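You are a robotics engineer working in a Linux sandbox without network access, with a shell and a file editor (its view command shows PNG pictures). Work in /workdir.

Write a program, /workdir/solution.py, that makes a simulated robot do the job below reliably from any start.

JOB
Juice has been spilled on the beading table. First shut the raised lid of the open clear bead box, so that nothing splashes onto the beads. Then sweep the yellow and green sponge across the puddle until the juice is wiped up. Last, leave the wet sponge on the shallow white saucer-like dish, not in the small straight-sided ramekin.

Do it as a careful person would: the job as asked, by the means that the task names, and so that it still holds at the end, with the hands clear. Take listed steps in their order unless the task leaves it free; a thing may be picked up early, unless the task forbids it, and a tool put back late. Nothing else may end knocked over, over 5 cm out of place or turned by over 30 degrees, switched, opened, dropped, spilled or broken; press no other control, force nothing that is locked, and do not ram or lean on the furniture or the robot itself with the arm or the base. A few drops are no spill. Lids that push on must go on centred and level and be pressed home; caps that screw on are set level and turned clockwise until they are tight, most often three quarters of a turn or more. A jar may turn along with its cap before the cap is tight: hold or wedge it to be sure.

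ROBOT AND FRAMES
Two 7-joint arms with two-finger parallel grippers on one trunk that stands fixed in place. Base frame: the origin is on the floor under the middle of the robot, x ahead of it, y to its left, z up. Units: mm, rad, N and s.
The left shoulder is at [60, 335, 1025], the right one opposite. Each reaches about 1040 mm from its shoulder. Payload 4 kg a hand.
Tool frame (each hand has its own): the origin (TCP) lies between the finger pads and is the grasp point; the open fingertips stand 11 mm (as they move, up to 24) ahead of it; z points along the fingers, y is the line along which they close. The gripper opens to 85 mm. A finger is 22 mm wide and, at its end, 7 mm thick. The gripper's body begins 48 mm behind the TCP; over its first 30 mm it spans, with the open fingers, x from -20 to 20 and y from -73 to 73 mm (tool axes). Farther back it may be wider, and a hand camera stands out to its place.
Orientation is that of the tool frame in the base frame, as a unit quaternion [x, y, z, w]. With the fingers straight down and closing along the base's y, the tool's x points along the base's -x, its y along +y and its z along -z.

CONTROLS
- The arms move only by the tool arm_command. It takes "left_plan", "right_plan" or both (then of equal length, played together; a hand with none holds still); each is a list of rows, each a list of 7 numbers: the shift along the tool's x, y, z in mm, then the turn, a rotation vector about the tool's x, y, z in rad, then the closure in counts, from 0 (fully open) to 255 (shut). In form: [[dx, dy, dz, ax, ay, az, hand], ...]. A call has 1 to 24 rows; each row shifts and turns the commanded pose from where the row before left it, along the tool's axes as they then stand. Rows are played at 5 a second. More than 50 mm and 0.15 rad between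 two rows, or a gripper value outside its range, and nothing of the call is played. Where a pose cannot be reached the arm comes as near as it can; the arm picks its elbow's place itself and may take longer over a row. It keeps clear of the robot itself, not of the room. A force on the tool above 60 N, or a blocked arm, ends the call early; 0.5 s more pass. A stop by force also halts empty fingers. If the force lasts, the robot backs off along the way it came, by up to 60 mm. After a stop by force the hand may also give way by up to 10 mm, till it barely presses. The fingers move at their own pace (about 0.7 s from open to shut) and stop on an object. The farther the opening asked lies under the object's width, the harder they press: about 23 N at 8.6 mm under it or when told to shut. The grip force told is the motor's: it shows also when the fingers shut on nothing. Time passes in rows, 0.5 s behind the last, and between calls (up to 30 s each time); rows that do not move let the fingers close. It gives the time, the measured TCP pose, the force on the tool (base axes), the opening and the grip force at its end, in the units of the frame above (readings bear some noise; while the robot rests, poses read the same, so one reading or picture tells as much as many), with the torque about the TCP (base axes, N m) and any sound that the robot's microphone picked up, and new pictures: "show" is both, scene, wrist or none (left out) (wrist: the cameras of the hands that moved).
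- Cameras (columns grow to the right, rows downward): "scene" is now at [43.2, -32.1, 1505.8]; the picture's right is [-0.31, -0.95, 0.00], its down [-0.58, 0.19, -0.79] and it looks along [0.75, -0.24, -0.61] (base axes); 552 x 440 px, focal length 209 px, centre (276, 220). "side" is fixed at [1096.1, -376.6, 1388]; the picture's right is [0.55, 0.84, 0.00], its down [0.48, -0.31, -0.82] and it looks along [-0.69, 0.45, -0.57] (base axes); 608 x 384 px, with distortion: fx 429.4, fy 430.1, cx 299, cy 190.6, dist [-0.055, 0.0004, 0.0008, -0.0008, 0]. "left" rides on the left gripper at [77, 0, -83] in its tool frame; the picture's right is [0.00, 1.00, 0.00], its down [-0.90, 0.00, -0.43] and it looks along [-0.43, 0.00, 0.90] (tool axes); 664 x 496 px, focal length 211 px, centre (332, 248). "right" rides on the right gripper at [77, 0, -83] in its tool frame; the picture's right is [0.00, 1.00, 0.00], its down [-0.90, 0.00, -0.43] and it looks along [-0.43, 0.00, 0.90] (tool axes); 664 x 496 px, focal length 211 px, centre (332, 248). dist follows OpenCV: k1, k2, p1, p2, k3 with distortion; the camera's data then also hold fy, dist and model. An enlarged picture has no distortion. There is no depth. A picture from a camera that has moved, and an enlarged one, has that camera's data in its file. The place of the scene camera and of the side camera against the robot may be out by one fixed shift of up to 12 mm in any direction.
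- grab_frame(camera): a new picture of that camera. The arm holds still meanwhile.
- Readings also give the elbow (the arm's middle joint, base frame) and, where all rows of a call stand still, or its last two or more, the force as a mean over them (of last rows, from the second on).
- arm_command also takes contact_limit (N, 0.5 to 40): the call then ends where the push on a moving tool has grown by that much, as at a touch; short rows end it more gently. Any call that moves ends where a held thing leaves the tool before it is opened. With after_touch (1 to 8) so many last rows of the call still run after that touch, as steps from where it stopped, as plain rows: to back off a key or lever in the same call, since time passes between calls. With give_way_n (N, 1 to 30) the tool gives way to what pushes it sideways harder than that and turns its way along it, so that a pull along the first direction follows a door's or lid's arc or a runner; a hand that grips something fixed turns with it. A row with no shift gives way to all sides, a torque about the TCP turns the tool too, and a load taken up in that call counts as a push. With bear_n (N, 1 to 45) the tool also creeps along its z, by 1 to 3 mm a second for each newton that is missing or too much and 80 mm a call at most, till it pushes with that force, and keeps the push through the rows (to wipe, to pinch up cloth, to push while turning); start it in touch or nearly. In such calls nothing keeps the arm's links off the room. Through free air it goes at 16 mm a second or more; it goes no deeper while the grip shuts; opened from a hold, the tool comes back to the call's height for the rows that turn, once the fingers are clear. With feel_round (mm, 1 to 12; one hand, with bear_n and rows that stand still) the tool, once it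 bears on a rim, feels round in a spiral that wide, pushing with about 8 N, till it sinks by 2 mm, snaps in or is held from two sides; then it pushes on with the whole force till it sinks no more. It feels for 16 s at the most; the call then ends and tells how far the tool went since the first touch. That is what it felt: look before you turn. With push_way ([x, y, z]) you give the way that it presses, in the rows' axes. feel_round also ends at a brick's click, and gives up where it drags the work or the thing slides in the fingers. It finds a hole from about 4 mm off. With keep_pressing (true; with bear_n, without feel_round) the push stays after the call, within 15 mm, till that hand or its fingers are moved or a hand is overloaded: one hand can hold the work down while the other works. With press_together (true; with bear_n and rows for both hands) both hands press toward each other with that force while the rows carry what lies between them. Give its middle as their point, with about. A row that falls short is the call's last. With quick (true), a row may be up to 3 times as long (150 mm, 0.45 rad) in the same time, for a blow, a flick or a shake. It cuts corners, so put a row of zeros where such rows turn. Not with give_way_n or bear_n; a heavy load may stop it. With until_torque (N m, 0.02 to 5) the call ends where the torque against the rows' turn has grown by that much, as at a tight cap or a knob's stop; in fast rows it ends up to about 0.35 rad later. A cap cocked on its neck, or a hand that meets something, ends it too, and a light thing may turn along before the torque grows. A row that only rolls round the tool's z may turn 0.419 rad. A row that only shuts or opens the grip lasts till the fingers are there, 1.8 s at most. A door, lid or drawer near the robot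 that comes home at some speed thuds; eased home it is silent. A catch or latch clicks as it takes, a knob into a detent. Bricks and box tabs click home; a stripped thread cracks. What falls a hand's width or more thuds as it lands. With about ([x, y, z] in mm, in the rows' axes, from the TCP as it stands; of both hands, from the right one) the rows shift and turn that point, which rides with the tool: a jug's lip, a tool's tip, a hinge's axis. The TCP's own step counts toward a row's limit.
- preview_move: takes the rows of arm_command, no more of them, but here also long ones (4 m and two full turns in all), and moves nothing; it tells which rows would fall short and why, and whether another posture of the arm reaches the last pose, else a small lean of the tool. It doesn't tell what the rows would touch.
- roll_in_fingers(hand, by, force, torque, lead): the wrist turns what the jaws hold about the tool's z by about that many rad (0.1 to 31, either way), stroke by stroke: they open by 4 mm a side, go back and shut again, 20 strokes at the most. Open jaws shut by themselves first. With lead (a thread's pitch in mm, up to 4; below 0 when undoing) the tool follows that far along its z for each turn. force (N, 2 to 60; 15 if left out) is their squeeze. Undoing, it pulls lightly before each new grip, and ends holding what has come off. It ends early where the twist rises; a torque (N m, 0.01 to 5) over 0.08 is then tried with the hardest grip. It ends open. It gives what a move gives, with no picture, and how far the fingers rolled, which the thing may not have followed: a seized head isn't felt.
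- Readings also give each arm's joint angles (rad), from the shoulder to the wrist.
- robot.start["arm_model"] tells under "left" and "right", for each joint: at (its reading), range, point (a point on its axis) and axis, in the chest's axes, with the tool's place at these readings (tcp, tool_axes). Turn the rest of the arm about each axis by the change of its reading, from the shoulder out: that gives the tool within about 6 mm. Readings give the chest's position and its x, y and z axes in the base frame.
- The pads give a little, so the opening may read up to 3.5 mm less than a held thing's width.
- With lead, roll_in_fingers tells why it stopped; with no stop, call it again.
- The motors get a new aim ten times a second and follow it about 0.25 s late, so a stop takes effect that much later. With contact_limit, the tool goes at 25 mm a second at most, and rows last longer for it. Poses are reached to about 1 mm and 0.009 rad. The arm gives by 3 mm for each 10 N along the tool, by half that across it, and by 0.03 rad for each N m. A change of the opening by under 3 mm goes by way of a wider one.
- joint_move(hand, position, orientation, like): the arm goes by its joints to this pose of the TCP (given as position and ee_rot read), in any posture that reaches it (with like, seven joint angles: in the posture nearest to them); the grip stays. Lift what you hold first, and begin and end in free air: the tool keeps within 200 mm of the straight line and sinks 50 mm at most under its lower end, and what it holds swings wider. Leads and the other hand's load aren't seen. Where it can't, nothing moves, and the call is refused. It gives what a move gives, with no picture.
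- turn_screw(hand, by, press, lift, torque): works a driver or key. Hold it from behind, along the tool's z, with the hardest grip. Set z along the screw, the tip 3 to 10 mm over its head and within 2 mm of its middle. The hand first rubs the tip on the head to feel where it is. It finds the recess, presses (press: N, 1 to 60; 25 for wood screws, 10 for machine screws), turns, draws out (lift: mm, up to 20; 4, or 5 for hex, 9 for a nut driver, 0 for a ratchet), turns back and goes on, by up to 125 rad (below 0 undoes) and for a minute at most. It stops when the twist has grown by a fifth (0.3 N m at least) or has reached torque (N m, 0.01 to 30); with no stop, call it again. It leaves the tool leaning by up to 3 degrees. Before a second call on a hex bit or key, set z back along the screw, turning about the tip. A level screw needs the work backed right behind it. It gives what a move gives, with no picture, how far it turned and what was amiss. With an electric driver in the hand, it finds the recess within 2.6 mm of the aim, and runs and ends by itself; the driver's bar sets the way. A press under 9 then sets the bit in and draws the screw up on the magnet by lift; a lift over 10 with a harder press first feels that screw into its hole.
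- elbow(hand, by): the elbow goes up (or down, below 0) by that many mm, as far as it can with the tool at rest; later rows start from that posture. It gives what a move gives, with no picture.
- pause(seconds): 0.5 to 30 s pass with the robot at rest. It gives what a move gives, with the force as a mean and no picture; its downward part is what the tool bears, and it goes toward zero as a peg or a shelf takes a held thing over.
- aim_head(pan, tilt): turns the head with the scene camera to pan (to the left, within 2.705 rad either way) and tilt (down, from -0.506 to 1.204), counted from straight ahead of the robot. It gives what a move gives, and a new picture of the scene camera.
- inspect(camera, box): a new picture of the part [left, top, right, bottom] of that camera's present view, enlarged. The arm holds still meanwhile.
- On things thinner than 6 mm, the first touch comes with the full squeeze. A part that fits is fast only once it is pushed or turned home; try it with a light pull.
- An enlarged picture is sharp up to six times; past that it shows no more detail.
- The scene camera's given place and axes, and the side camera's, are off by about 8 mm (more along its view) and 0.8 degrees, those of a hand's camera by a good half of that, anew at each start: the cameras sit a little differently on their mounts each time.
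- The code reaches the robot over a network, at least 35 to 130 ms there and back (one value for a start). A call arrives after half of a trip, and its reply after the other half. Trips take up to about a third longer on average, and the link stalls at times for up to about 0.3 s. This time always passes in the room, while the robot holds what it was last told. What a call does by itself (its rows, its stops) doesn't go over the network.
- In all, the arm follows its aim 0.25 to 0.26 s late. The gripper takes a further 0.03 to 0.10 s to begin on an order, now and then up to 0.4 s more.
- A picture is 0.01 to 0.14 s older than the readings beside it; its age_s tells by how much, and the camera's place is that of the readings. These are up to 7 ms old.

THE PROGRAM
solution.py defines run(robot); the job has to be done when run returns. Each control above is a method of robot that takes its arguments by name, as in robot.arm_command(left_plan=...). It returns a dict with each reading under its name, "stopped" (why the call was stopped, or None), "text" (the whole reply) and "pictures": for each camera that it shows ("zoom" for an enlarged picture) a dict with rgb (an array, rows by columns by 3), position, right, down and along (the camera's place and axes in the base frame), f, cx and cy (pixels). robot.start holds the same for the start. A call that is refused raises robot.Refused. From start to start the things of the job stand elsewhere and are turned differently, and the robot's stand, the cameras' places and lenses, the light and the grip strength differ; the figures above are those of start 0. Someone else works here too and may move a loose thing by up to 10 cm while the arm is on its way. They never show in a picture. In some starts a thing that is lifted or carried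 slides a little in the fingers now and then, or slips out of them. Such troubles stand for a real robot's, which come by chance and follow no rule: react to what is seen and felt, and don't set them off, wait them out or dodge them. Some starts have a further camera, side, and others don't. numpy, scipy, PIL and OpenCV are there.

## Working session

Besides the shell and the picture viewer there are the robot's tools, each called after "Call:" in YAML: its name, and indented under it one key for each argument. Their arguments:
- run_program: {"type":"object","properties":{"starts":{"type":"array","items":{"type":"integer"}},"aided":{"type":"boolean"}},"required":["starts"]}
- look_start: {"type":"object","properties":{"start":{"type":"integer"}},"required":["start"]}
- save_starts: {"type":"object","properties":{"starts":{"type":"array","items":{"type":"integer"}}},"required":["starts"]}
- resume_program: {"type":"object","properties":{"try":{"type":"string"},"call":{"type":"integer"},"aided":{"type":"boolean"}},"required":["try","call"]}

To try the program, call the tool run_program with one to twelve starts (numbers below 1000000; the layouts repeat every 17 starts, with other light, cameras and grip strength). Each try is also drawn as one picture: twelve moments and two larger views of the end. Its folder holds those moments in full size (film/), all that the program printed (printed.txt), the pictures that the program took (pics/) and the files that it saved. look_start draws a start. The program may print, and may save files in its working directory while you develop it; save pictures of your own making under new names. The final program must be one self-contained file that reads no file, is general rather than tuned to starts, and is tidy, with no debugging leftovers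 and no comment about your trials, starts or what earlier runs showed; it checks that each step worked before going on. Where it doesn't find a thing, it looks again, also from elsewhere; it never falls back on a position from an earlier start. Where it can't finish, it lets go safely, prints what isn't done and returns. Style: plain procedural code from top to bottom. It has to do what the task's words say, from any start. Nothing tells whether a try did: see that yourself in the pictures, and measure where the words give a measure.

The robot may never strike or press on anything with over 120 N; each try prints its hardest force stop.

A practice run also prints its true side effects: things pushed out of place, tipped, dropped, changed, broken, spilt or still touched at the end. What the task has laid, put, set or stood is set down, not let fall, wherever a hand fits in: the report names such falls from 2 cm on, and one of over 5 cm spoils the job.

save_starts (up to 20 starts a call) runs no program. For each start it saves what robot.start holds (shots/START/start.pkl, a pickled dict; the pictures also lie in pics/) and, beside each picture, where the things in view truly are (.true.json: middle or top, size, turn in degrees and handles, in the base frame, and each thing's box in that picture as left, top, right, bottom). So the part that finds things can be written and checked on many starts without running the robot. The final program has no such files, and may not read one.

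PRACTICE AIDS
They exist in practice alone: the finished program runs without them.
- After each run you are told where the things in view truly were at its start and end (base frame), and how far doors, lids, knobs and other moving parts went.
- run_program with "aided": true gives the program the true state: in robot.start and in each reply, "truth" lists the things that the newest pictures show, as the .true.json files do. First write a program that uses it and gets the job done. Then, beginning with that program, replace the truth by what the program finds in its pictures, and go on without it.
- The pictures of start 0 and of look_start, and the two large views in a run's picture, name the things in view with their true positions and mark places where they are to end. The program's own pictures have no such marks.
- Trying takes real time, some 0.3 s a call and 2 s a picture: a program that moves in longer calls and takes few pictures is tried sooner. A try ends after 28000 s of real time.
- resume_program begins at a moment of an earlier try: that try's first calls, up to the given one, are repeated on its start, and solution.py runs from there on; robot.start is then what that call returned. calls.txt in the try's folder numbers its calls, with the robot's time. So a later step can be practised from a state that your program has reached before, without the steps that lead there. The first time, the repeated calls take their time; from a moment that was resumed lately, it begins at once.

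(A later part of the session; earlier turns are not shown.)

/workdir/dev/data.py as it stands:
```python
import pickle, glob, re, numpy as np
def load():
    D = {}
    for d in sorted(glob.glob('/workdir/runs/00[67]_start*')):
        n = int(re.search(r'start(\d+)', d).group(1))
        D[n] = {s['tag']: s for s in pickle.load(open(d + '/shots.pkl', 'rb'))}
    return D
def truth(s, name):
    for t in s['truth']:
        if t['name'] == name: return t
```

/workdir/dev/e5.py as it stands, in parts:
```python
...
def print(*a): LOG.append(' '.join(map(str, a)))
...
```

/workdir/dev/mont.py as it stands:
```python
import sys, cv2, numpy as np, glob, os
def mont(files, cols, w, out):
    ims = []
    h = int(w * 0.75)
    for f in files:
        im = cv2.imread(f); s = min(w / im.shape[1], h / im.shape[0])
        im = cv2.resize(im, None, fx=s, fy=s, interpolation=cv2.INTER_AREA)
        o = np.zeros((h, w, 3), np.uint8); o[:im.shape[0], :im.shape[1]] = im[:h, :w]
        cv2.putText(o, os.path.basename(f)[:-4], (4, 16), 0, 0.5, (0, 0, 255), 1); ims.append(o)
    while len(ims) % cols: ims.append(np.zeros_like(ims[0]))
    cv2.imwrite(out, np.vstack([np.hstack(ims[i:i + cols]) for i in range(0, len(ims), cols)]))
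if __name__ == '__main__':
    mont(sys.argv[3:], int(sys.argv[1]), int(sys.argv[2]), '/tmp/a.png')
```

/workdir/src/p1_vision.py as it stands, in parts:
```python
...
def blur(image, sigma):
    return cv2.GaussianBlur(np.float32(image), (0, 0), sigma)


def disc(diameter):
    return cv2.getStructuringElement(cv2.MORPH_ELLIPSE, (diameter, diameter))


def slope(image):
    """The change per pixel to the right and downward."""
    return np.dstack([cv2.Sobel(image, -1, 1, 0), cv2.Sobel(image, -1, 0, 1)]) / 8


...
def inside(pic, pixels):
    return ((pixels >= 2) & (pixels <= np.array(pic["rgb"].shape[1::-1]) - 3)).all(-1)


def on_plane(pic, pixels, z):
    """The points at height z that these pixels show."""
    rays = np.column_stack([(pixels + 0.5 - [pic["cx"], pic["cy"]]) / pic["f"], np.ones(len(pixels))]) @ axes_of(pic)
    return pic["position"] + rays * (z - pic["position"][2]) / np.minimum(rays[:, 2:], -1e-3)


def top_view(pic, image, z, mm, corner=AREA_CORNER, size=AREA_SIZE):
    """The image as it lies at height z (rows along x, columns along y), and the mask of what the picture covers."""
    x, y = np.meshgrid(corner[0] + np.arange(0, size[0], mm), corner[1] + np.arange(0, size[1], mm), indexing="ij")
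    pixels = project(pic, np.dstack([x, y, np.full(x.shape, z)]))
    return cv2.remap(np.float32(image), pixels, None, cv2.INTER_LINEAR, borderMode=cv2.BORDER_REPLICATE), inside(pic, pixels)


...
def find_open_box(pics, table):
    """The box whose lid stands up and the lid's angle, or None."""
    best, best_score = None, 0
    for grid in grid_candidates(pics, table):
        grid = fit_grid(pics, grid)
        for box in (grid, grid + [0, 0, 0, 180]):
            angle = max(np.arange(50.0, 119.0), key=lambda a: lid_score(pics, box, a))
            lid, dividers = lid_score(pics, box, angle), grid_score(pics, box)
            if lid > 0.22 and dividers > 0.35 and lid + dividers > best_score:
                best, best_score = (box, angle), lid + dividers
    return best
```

View /tmp/a.png

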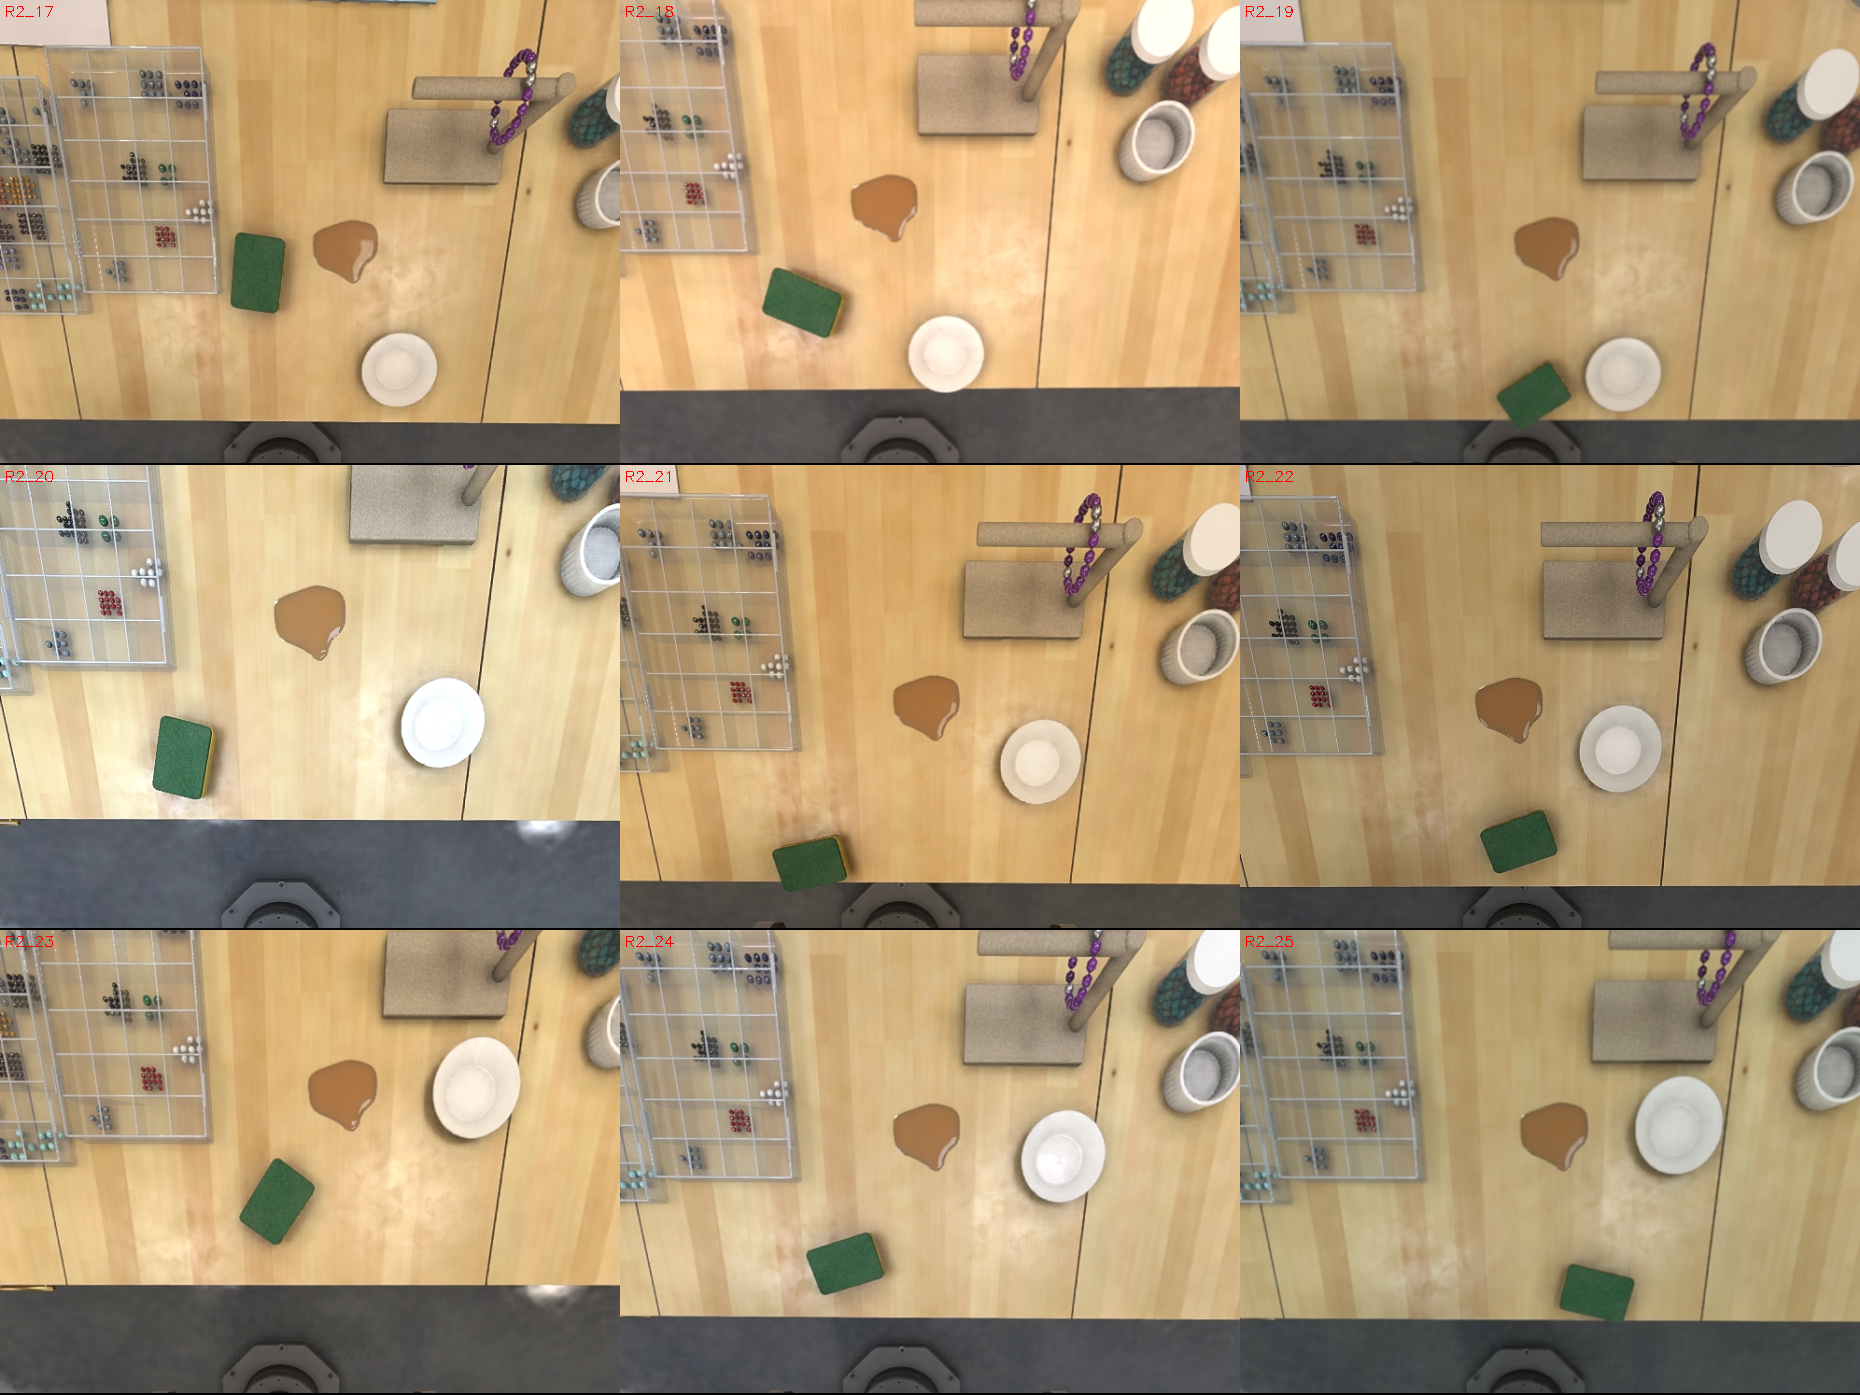

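```bash
cd /workdir; python3 dev/mont.py 4 460 /tmp/im/hover_{17,19,20,21,27,30}.png /tmp/im/dish_{17,18,20,23,25,33}.png
```

```text
(no output)
```

View /tmp/a.png

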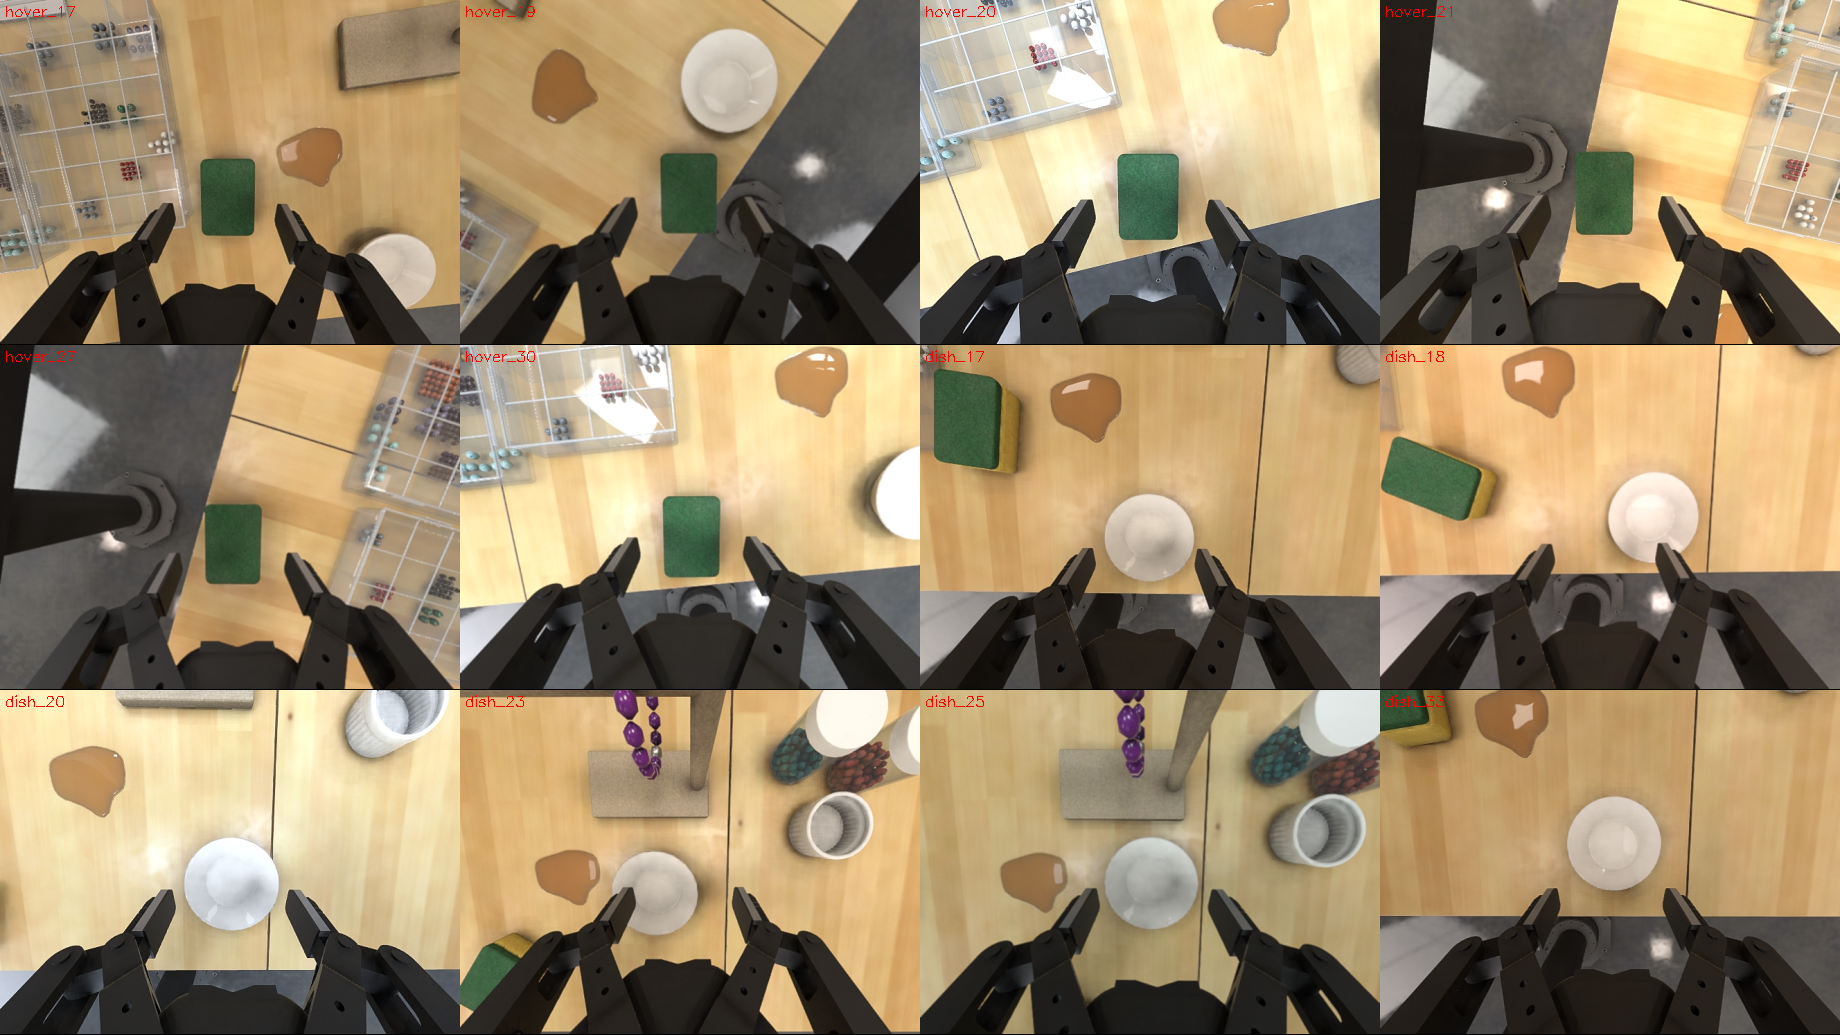

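```bash
cd /workdir; python3 dev/mont.py 4 460 runs/004_start9/pics/0{29_right,31_right,34_right,36_right,37_zoom,40_right,41_zoom,43_right,44_zoom,47_right,50_right,51_zoom}.png; cat dev/e4.py | sed -n 25,80p
```

```text
    for h, s in (('left', -1), ('right', 1)):
        b.last = robot.arm_command(**{h + '_plan': [[0, 0, 0, 0, 0, s * np.pi / 8, 0]] * 8})
    O = [141, 0, 523, 285]
    boxpts = cube([P[0], P[1] + 70], 160, 140, 740, 780) + cube([P[0], P[1] - 20], 150, 30, 960, 960)
    b.go('right', [cam_at('right', [620, -230, 1250], away(0, 15))]); b.snap('right', O); tag('R1')
    b.go('left', [cam_at('left', [620, 260, 1250], away(0, 15))]); b.snap('left', O); tag('L1')
    zoom('left', boxpts, 'L1z')
    b.go('left', [cam_at('left', [620, 60, 1250], away(0, 15))]); b.snap('left', O); tag('L2')
    b.go('left', [cam_at('left', [P[0] - 60, P[1] + 60, 1230], away(0, 20))]); zoom('left', boxpts, 'L3z')
    T = 50
    def at(a, back=0, gap=55):
        roll = np.clip((90 - a) * 0.5, -10, 40)
        R = away(0, T, roll); ar = np.radians(a)
        w = np.clip((70 - a) / 40, 0, 1)
        tip = np.array([P[0] - 131 + 28 - back, P[1] + 140 * np.cos(ar), P[2] + 140 * np.sin(ar)])
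        return tip - R.apply([0, -w * (gap / 2 + 3), 19]), R
    p0, R0 = at(100)
    b.go('left', [(p0 - R0.apply([0, 0, 110]), R0)]); b.snap('left'); tag('pre')
    b.go('left', [(p0, R0)], step=15); b.snap('left'); tag('in'); print(b.thing('far bead box lid')['now'])
    b.grip['left'] = 95
    for angs in (range(95, 59, -5), range(55, 29, -5), (25, 20, 15, 11, 8)):
        b.go('left', [at(a) for a in angs], step=15); b.snap('left'); tag('arc'); print(angs[-1], b.thing('far bead box lid'), b.last['left_joint angles'], b.last['left_elbow'])
    b.snap('side'); tag('side')
    b.go('left', [at(8, 60)], step=5); b.snap('left'); tag('out'); print(b.thing('far bead box lid'))
    p, R = b.pose('left')
    b.go('left', [(p + [0, 0, 60], R)])
    b.grip['left'] = 255
    R = away(0, 30); tip = np.array([P[0] - 60, P[1] + 150, 779])
    b.go('left', [(tip + [0, 0, 70] - R.apply([0, 0, 24]), R), (tip + [0, 0, 25] - R.apply([0, 0, 24]), R)])
    b.go('left', [(tip - [0, 0, 15] - R.apply([0, 0, 24]), R)], step=4, contact_limit=6)
    p, R = b.pose('left'); b.go('left', [(p + [0, 0, 60], R)])
    b.grip['left'] = 0
    b.go('left', [cam_at('left', [P[0] - 60, P[1] + 60, 1230], away(0, 20))]); zoom('left', boxpts, 'L4z'); print(b.thing('far bead box lid'))
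    b.go('left', [([380, 380, 1150], away())])
    c = np.array(sp['corners'])[:, :2]
    e = max([c[1] - c[0], c[2] - c[1]], key=np.linalg.norm)
    S = np.array(sp['centre'])
    if e @ (S[:2] - [60, -335]) < 0: e = -e
    yaw = np.degrees(np.arctan2(e[1], e[0])); print('yaw', yaw)
    Q = np.array([P[0] - 90, P[1] - 158])
    b.go('right', [cam_at('right', [Q[0] - 30, Q[1], 1070], away(0, 20))]); zoom('right', cube(Q, 120, 140, 740, 740), 'puddle')
    R = away(yaw, 20)
    b.go('right', [([S[0], S[1], 950], R), ([S[0], S[1], 830], R)]); b.snap('right'); tag('hover'); print(b.last['right_joint angles'])
    b.snap('side'); tag('side')
    b.go('right', [([S[0], S[1], 950], R)])
    b.save()
```

View /tmp/a.png

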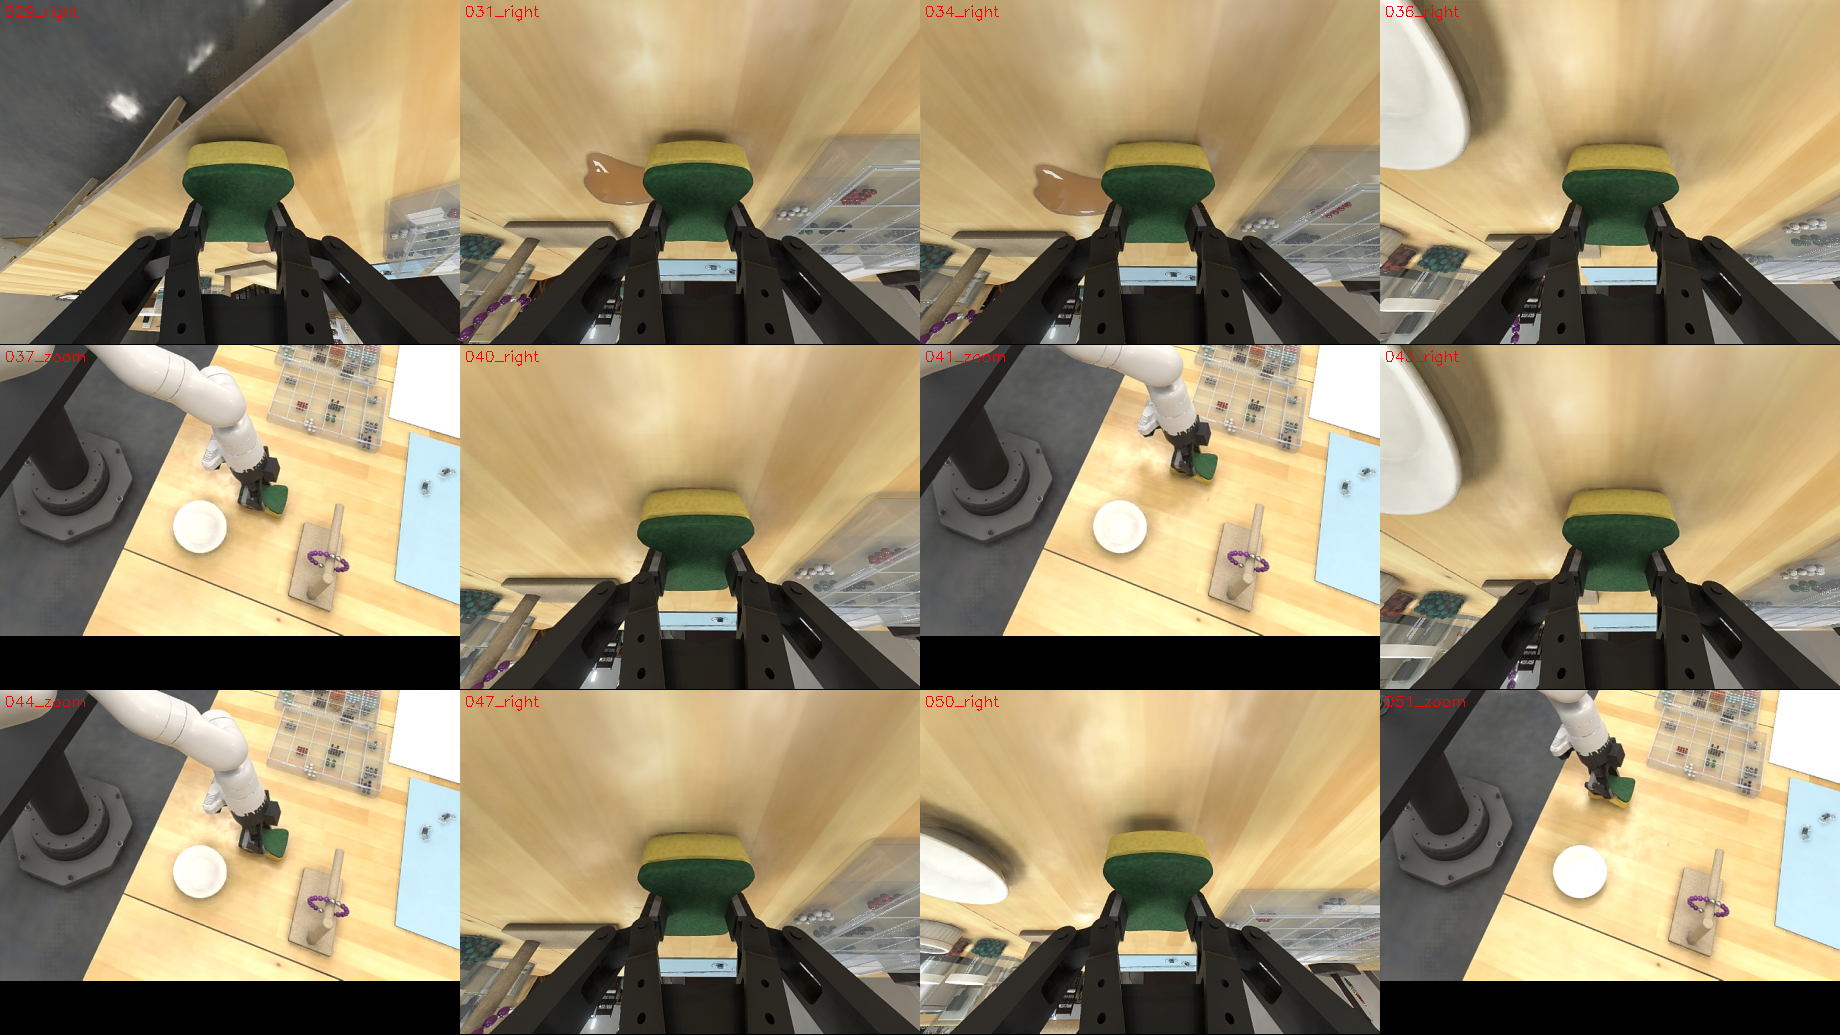

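```bash
cd /workdir && sed -i 's/if lid > 0.22 and dividers > 0.35/if lid > 0.4 and dividers > 0.25/' src/p1_vision.py && cat > src/p2_vision.py <<'E'


# ---------------------------------------------------------------- sponge, dish and juice: by colour and size

def green(pic):
    r, g, b = cv2.split(blur(pic["rgb"], 1))
    return cv2.morphologyEx(np.uint8((g > 1.12 * r + 3) & (g > 1.08 * b + 3)), cv2.MORPH_OPEN, disc(3))


def outlines(mask):
    return [outline[:, 0] for outline in cv2.findContours(np.uint8(mask), cv2.RETR_EXTERNAL, cv2.CHAIN_APPROX_NONE)[0]]


def find_sponge(pic, table):
    """The middle of the sponge's green top, its height told by how large it looks, and its yaw; or None."""
    for outline in outlines(green(pic)):
        points = on_plane(pic, outline, table + SPONGE_HEIGHT)
        middle, (length, width), yaw = cv2.minAreaRect(np.float32(points[:, :2]))
        if length < width:
            length, width, yaw = width, length, yaw + 90
        scale = (length + width) / (SPONGE_LENGTH + SPONGE_WIDTH)
        if 0.85 < scale < 1.4 and 1.2 * width < length < 1.8 * width and inside(pic, outline).all():
            return pic["position"] + ([*middle, points[0, 2]] - pic["position"]) / scale, yaw
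    return None


def in_plain_sight(pic):
    """The mask of what is neither the black hand nor the sponge."""
    brightest = blur(pic["rgb"].max(2), 1)
    hidden = green(pic) | (brightest < 0.4 * np.percentile(brightest, 90))
    return 1 - cv2.dilate(cv2.morphologyEx(hidden, cv2.MORPH_OPEN, disc(5)), disc(9))


def find_dish(pic, table, corner=AREA_CORNER, size=AREA_SIZE):
    """The middle of a pale circle as wide as the dish's rim, of which a part may be hidden; or None."""
    mm, z = 1.0, table + DISH_HEIGHT
    view, seen = top_view(pic, np.log(pic["rgb"][..., 2] + 10.0), z, mm, corner, size)
    free = np.float32(seen & (top_view(pic, in_plain_sight(pic), z, mm, corner, size)[0] > 0.9))
    edges = slope(blur(view, 1.2))
    edges *= (free / np.sqrt((edges ** 2).sum(2) + 0.03 ** 2))[..., None]
    half = int(DISH_RADIUS / mm) + 4
    x, y = np.indices([2 * half + 1] * 2) - half
    radius = np.maximum(np.hypot(x, y), 1)
    ring = np.exp(-(radius - DISH_RADIUS / mm) ** 2 / 2)
    ring /= ring.sum()
    inward = -cv2.filter2D(edges[..., 0], -1, ring * y / radius) - cv2.filter2D(edges[..., 1], -1, ring * x / radius)
    scores = inward / (cv2.filter2D(free, -1, ring) + 0.1)
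    best = np.unravel_index(scores.argmax(), scores.shape)
    return np.array([*(corner + mm * np.array(best)), z]), scores
E
cd dev && cat > t3.py <<'E'
from data import *
import time
exec(''.join(open(f'../src/{f}.py').read() for f in ('p0_head','p1_vision','p2_vision')))
D=pickle.load(open('/tmp/D.pkl','rb')); np.set_printoptions(precision=1,suppress=True,linewidth=220)
for n in D:
    out=[]
    for k in ('R1','R2','hover','dish'):
        s=D[n][k]; t=truth(s,'repair dish'); t0=time.time()
        p,sc=find_dish(s['pic'],740); b=sc.max()
        cv2.circle(sc,(int(p[1]+600),int(p[0]-350)),70,0,-1)
        out.append(f"{k} {(p-t['centre'])[:2] if t else None} {b:.2f}/{sc.max():.2f}")
    for k in ('R2','hover'):
        s=D[n][k]; t=truth(s,'sponge'); r=find_sponge(s['pic'],740)
        out.append(f"S {r[0]-[*t['centre'][:2],771] if r else None}")
    print(n,*out,sep=' | ')
print(time.time()-t0)
E
python3 t3.py
cat > t4.py <<'E'
from data import *
exec(''.join(open(f'../src/{f}.py').read() for f in ('p0_head','p1_vision','p2_vision')))
D=pickle.load(open('/tmp/D.pkl','rb')); np.set_printoptions(precision=2,suppress=True,linewidth=220)
ims=[]
for n in D:
    P=truth(D[n]['L2'],'far bead box lid')['pivot']; Q=np.array([P[0]-90,P[1]-158])
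    o=[]
    for k in ('R2','puddle','hover'):
        pic=D[n][k]['pic']; v,seen=top_view(pic,pic['rgb'],740,1,Q-120,(240,240))
        L=np.log(blur(v,1)+5); f=np.dstack([L[...,0]-L[...,1],L[...,1]-L[...,2],L[...,1]])
        m=np.hypot(*(np.indices((240,240))-120))
        wood=(m>55)&(m<90)&seen
        if k!='hover': o.append(f"{np.median(f[m<25],0)} {np.median(f[wood],0)} {np.percentile(f[wood][:,0],90):.2f}")
    print(n,*o,sep=' | ')
    pic=D[n]['R2']['pic']; L=np.log(blur(pic['rgb'],1)+5); r=L[...,0]-L[...,1]
    ims.append(cv2.resize(np.uint8(np.clip((r-np.median(r))*800+60,0,255)),(400,300)))
ims+= [ims[0]*0]*3
cv2.imwrite('/tmp/a.png',np.vstack([np.hstack(ims[i:i+5]) for i in range(0,20,5)]))
E
python3 t4.py
```

```text
17 | R1 [ 1. -2.] 0.84/0.34 | R2 [ 1. -2.] 0.84/0.44 | hover [-3. -1.] 0.82/0.37 | dish [1. 0.] 0.83/0.35 | S [ 2.4 -2.7  0.9] | S [ 1.8 -0.4  0. ]
18 | R1 [1. 3.] 0.84/0.42 | R2 [2. 3.] 0.84/0.44 | hover [312.   3.] 0.43/0.35 | dish [1. 0.] 0.83/0.49 | S [ 1.6  4.4 -4.9] | S [-0.3  1.8 -1.1]
19 | R1 [ 2. -1.] 0.86/0.33 | R2 [ 2. -1.] 0.87/0.42 | hover [ 0. -1.] 0.87/0.42 | dish [-3.  2.] 0.85/0.45 | S [ 3.3 -1.1  7.5] | S [-0.2 -1.3  0.6]
20 | R1 [1. 2.] 0.76/0.31 | R2 [0. 2.] 0.78/0.34 | hover [-209.  389.] 0.37/0.30 | dish [0. 0.] 0.79/0.49 | S [ 1.6 -3.3 14.8] | S [ 1.3 -0.8  2.6]
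21 | R1 [ 0. -2.] 0.79/0.34 | R2 [-1. -1.] 0.83/0.41 | hover [-278.  245.] 0.47/0.44 | dish [ 0. -1.] 0.82/0.36 | S [ 3.4 -1.7  6.6] | S [-1.9  1.3  2.2]
22 | R1 [1. 1.] 0.80/0.34 | R2 [0. 0.] 0.79/0.35 | hover [ 3. -2.] 0.61/0.47 | dish [-1.  0.] 0.83/0.37 | S [2.  0.  6.7] | S [0.4 2.  2.8]
23 | R1 [ 7. -1.] 0.88/0.46 | R2 [ 7. -1.] 0.88/0.57 | hover [ 4. -6.] 0.64/0.38 | dish [ 5. -9.] 0.77/0.50 | S [ 4.  -1.   2.4] | S [ 1.9 -1.4  0. ]
24 | R1 [0. 0.] 0.83/0.44 | R2 [-1.  0.] 0.83/0.49 | hover [  8. 607.] 0.44/0.32 | dish [0. 0.] 0.78/0.58 | S [ 0.2 -0.7  1.4] | S [-0.1  2.3  1.1]
25 | R1 [ 1. -4.] 0.87/0.45 | R2 [ 0. -4.] 0.88/0.48 | hover [ 2. -2.] 0.78/0.43 | dish [ 0. -1.] 0.82/0.53 | S [1.4 0.1 9.8] | S [0.8 2.1 1.9]
26 | R1 [3. 2.] 0.81/0.46 | R2 [3. 1.] 0.82/0.47 | hover [ 3. -3.] 0.84/0.39 | dish [ 0. -1.] 0.80/0.50 | S [2.9 0.6 1.5] | S [ 1.  -2.   3.1]
27 | R1 [1. 2.] 0.84/0.44 | R2 [1. 2.] 0.85/0.46 | hover [-236.  418.] 0.42/0.33 | dish [0. 1.] 0.83/0.46 | S [1.1 0.4 0.6] | S [-2.6  1.6 -1.3]
28 | R1 [0. 0.] 0.83/0.36 | R2 [0. 0.] 0.81/0.42 | hover [-19. 453.] 0.38/0.34 | dish [ 0. -1.] 0.82/0.57 | S [ 0.5 -0.5 -0.3] | S [0.4 1.8 0.9]
29 | R1 [-1. -3.] 0.82/0.47 | R2 [-1. -4.] 0.83/0.44 | hover [-191.  324.] 0.43/0.37 | dish [-1. -1.] 0.84/0.43 | S [-1.1 -7.9 12.9] | S [-1.9  1.   3.4]
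30 | R1 [5. 0.] 0.84/0.48 | R2 [ 5. -2.] 0.85/0.55 | hover [ 4. -9.] 0.80/0.38 | dish [ 1. -2.] 0.82/0.41 | S [ 2.7 -1.9  6.9] | S [ 2.8 -2.9  6. ]
31 | R1 [0. 1.] 0.78/0.42 | R2 [-1.  1.] 0.81/0.47 | hover [-3. -3.] 0.74/0.48 | dish [0. 1.] 0.82/0.38 | S [1.1 1.3 3.8] | S [-1.5  1.4  2.3]
32 | R1 [0. 4.] 0.80/0.48 | R2 [-1.  5.] 0.74/0.39 | hover [251.  99.] 0.44/0.40 | dish [0. 2.] 0.79/0.48 | S [ 0.6 -1.6 14.8] | S [-1.2  1.6  1.5]
33 | R1 [-2. -1.] 0.84/0.31 | R2 [-2. -3.] 0.85/0.47 | hover [457. 414.] 0.44/0.44 | dish [-15.   1.] 0.85/0.39 | S [-2.6 -2.7  2.2] | S [ 1.5 -0.3  1.5]
0.22389817237854004
17 | [0.33 0.44 4.78] [0.19 0.36 5.2 ] 0.22 | [0.35 0.47 4.65] [0.2  0.38 5.06] 0.23
18 | [0.39 0.49 4.86] [0.23 0.35 5.29] 0.24 | [0.37 0.45 4.84] [0.22 0.33 5.25] 0.24
19 | [0.33 0.45 4.68] [0.18 0.35 5.13] 0.20 | [0.33 0.45 4.61] [0.18 0.35 5.03] 0.20
20 | [0.26 0.38 4.96] [0.1  0.23 5.39] 0.12 | [0.23 0.33 4.91] [0.09 0.21 5.33] 0.11
21 | [0.37 0.53 4.76] [0.22 0.4  5.21] 0.23 | [0.36 0.53 4.78] [0.21 0.4  5.21] 0.24
22 | [0.33 0.46 4.6 ] [0.17 0.34 5.04] 0.18 | [0.32 0.44 4.51] [0.16 0.33 4.94] 0.19
23 | [0.31 0.42 4.82] [0.18 0.36 5.25] 0.21 | [0.32 0.43 4.78] [0.18 0.35 5.19] 0.20
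24 | [0.31 0.41 4.81] [0.15 0.27 5.26] 0.16 | [0.29 0.38 4.86] [0.14 0.26 5.28] 0.16
25 | [0.27 0.42 4.69] [0.12 0.31 5.14] 0.14 | [0.26 0.39 4.65] [0.12 0.3  5.08] 0.14
26 | [0.34 0.5  4.63] [0.18 0.38 5.09] 0.20 | [0.32 0.47 4.62] [0.17 0.37 5.05] 0.20
27 | [0.37 0.49 4.68] [0.21 0.37 5.14] 0.23 | [0.35 0.46 4.71] [0.21 0.36 5.13] 0.22
28 | [0.34 0.45 4.7 ] [0.18 0.32 5.11] 0.20 | [0.32 0.42 4.71] [0.17 0.32 5.11] 0.19
29 | [0.24 0.39 4.71] [0.09 0.27 5.14] 0.10 | [0.23 0.35 4.69] [0.08 0.25 5.11] 0.10
30 | [0.27 0.38 4.9 ] [0.14 0.28 5.34] 0.16 | [0.26 0.36 4.94] [0.13 0.26 5.35] 0.16
31 | [0.33 0.48 4.74] [0.17 0.35 5.19] 0.19 | [0.32 0.45 4.7 ] [0.17 0.34 5.13] 0.19
32 | [0.29 0.46 4.76] [0.12 0.31 5.21] 0.14 | [0.25 0.39 4.79] [0.11 0.27 5.21] 0.13
33 | [0.36 0.48 4.66] [0.2  0.36 5.09] 0.22 | [0.35 0.47 4.56] [0.2  0.37 4.97] 0.23
```

View /tmp/a.png

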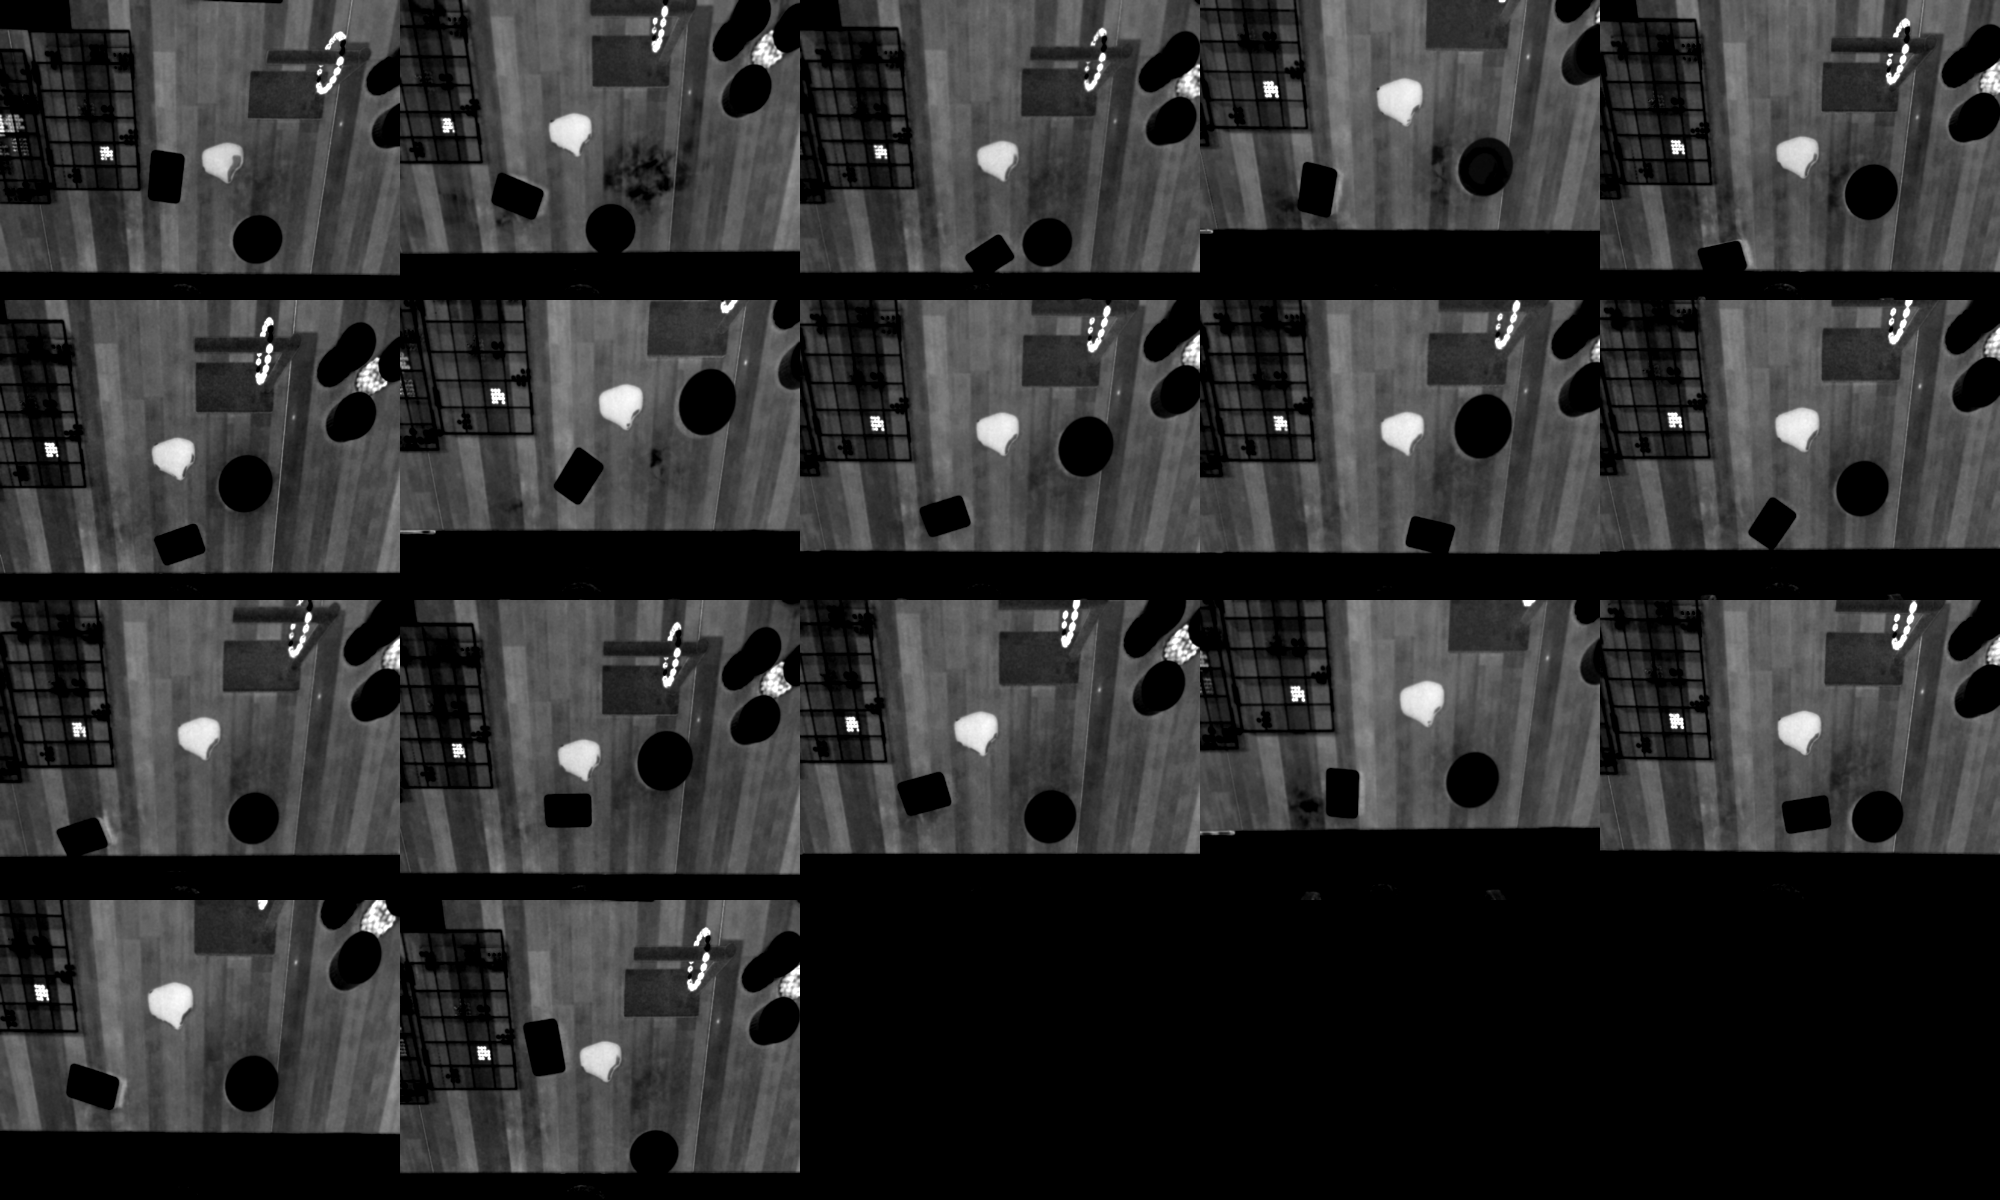

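```bash
cd /workdir && python3 - <<'E'
import pickle, numpy as np, sys
sys.path.insert(0,'dev')
from data import *
s=pickle.load(open('shots/0/start.pkl','rb'))
print(s.keys()); m=s['arm_model']; print(m.keys()); print(m['left'].keys() if isinstance(m['left'],dict) else m['left']); print(m['right'])
D=pickle.load(open('/tmp/D.pkl','rb'))
for n in D:
    sp=truth(D[n]['R2'],'sponge'); c=np.array(sp['corners'])[:,:2]; e=max([c[1]-c[0],c[2]-c[1]],key=np.linalg.norm); S=np.array(sp['centre'])
    if e@(S[:2]-[60,-335])<0: e=-e
    e/=np.linalg.norm(e); w=np.r_[S[:2]-e*160,770+268]; w2=w+[0,0,180]
    P=truth(D[n]['L2'],'far bead box lid')['pivot']
    print(n,n%17,P[:2],S[:2],round(np.degrees(np.arctan2(e[1],e[0]))),round(np.linalg.norm(w-[60,-335,1025])),round(np.linalg.norm(w2-[60,-335,1025])),truth(D[n]['R2'],'repair dish')['centre'][:2],truth(D[n]['dish'],'repair dish')['centre'][:2])
E
grep -rhi "stop" runs/00[234]*/printed.txt | cut -c1-300 | head -8; head -20 runs/004_start9/calls.txt | cut -c1-200
```

```text
dict_keys(['stopped', 'text', 'time_s', 'left_position', 'left_ee_rot', 'left_force', 'left_wrist_torque', 'left_gripper_width', 'left_gripper_force', 'left_joint angles', 'left_elbow', 'right_position', 'right_ee_rot', 'right_force', 'right_wrist_torque', 'right_gripper_width', 'right_gripper_force', 'right_joint angles', 'right_elbow', 'chest position', 'chest axes', 'head pan, tilt', 'pictures', 'arm_model'])
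dict_keys(['left', 'right'])
dict_keys(['at', 'range', 'point', 'axis', 'slides', 'tcp', 'tool_axes'])
{'at': [-0.22846, 0.2536, -0.81071, 1.35246, 0.18291, 1.61181, 2.58291], 'range': [[-3.05433, 3.05433], [-2.19911, 2.19911], [-3.05433, 3.05433], [0.03491, 2.53073], [-3.05433, 3.05433], [-2.04204, 2.04204], [-3.05433, 3.05433]], 'point': [[60.0, -330.0, -128.4], [58.8, -335.2, 0.0], [108.7, -353.4, 203.7], [156.8, -360.1, 408.5], [330.0, -244.4, 418.2], [419.7, -188.2, 422.5], [419.6, -188.0, 255.0]], 'axis': [[0.0, 0.0, 1.0], [0.2265, 0.974, 0.0], [-0.2443, 0.0568, -0.968], [-0.5274, 0.83, 0.1818], [-0.8474, -0.5295, -0.0409], [-0.5299, 0.8481, 0.0], [0.0, 0.0, 1.0]], 'slides': [False, False, False, False, False, False, False], 'tcp': [419.6, -188.0, 113.0], 'tool_axes': [[-1.0, 0.0002, 0.0], [0.0002, 1.0, 0.0], [0.0, 0.0, -1.0]]}
17 0 [771.0, 22.0] [666. -31.] -8 554 586 [537.0, -231.0] [537.0, -231.0]
18 1 [821.0, 122.0] [626.  64.] 67 563 595 [555.0, -132.0] [581.0, -188.0]
19 2 [771.0, 72.0] [495. -80.] -57 522 556 [526.0, -210.0] [576.0, -237.0]
20 3 [871.0, 72.0] [633.  68.] -14 609 638 [678.0, -272.0] [678.0, -272.0]
21 4 [771.0, 72.0] [485.  67.] 102 521 555 [628.0, -253.0] [628.0, -253.0]
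22 5 [771.0, 122.0] [524. -60.] 109 530 564 [647.0, -196.0] [647.0, -196.0]
23 6 [871.0, 22.0] [664. -62.] -35 596 627 [798.0, -314.0] [779.0, -268.0]
24 7 [821.0, 72.0] [582.  13.] 107 603 633 [720.0, -277.0] [720.0, -277.0]
25 8 [821.0, 72.0] [ 544. -160.] 77 449 488 [754.0, -255.0] [754.0, -255.0]
26 9 [821.0, 72.0] [562. -43.] -35 535 569 [632.0, -234.0] [632.0, -234.0]
27 10 [821.0, 72.0] [547. 158.] 106 631 660 [586.0, -217.0] [586.0, -217.0]
28 11 [771.0, 122.0] [597. -26.] 91 561 593 [693.0, -222.0] [693.0, -222.0]
29 12 [821.0, 122.0] [631.  57.] 104 655 682 [584.0, -203.0] [584.0, -203.0]
30 13 [871.0, 22.0] [627.  17.] -5 548 581 [651.0, -255.0] [651.0, -255.0]
31 14 [821.0, 72.0] [ 587. -116.] 100 557 590 [583.0, -269.0] [583.0, -269.0]
32 15 [871.0, 122.0] [643. 110.] 73 610 640 [652.0, -215.0] [652.0, -215.0]
33 16 [771.0, 72.0] [719.  12.] 8 596 627 [501.0, -220.0] [564.0, -225.0]
right t 2.1 at [ 611.7  -88.9 1078.9] err [ 0.7 -0.9 -1.1] 0.002 F [-0.1, -0.5, -1.3] stop None q [0.396, 0.778, -0.044, 0.59, 0.031, 1.777, 2.719] ["right joints allow a turn about the tool's z of: [6.109, -0.349]"]
dict_keys(['stopped', 'text', '3.31 times; it has an f, cx and cy of its own', 'truth', 'pictures']) 3.31 times; it has an f, cx and cy of its own {'position': array([ 535.2,  -88.6, 1162.8]), 'right': array([3.e-04, 1.e+00, 2.e-04]), 'down': array([ 9.035e-01, -5.000e-04,  4.285e-01]), 'along': arr
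right t 5.1 at [ 510.1  -26.7 1001. ] err [-0.9  1.3  1. ] 0.002 F [0.6, -0.2, 0.5] stop None q [1.454, 0.398, 0.656, 2.007, 1.112, 0.464, 1.297] ["right joints allow a turn about the tool's z of: [3.491, -1.92]"]
right t 8.8 at [671.1  -1.4 907. ] err [0.1 1.6 0.1] 0.001 F [0.6, 0.8, 0.3] stop None q [1.089, 0.803, 0.602, 1.669, 1.031, 0.187, 1.381] ["right joints allow a turn about the tool's z of: [6.283, -1.92]"]
right t 11.1 at [670.9  33.8 923. ] err [-0.1 -1.9  0.5] 0.002 F [-0.1, 0.5, 0.1] stop None q [1.052, 0.787, 0.475, 1.56, 0.934, 0.333, 1.508] ["right joints allow a turn about the tool's z of: [6.283, -1.745]"]
right t 13.9 at [671.4  46.3 923.9] err [ 0.4  0.3 -0.8] 0.002 F [0.5, -0.3, 0.5] stop None q [1.047, 0.798, 0.445, 1.522, 0.916, 0.372, 1.527] ["right joints allow a turn about the tool's z of: [6.283, -1.745]"]
right t 16.6 at [671.2  58.8 926.4] err [ 0.2 -0.1 -0. ] 0.011 F [0.0, -0.6, 0.2] stop None q [1.033, 0.799, 0.407, 1.485, 0.892, 0.405, 1.552] ["right joints allow a turn about the tool's z of: [6.283, -1.745]"]
right t 19.4 at [671.   71.9 927.2] err [ 0.  -0.1  0.2] 0.003 F [0.7, -1.0, -0.4] stop None q [1.04, 0.817, 0.391, 1.443, 0.883, 0.445, 1.562] ["right joints allow a turn about the tool's z of: [6.109, -1.745]"]
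1 1.7 s arm_command
2 5.3 s arm_command
3 8.2 s arm_command
4 9.2 s arm_command
5 9.3 s grab_frame
6 10.5 s arm_command
7 10.5 s grab_frame
8 11.5 s arm_command
9 11.6 s grab_frame
10 12.6 s arm_command
11 12.7 s grab_frame
12 13.4 s arm_command
13 13.5 s grab_frame
14 16.9 s arm_command
15 20.2 s arm_command
16 22.1 s arm_command
17 23.3 s arm_command
18 24.3 s arm_command
19 25.8 s arm_command
20 26.8 s arm_command
```

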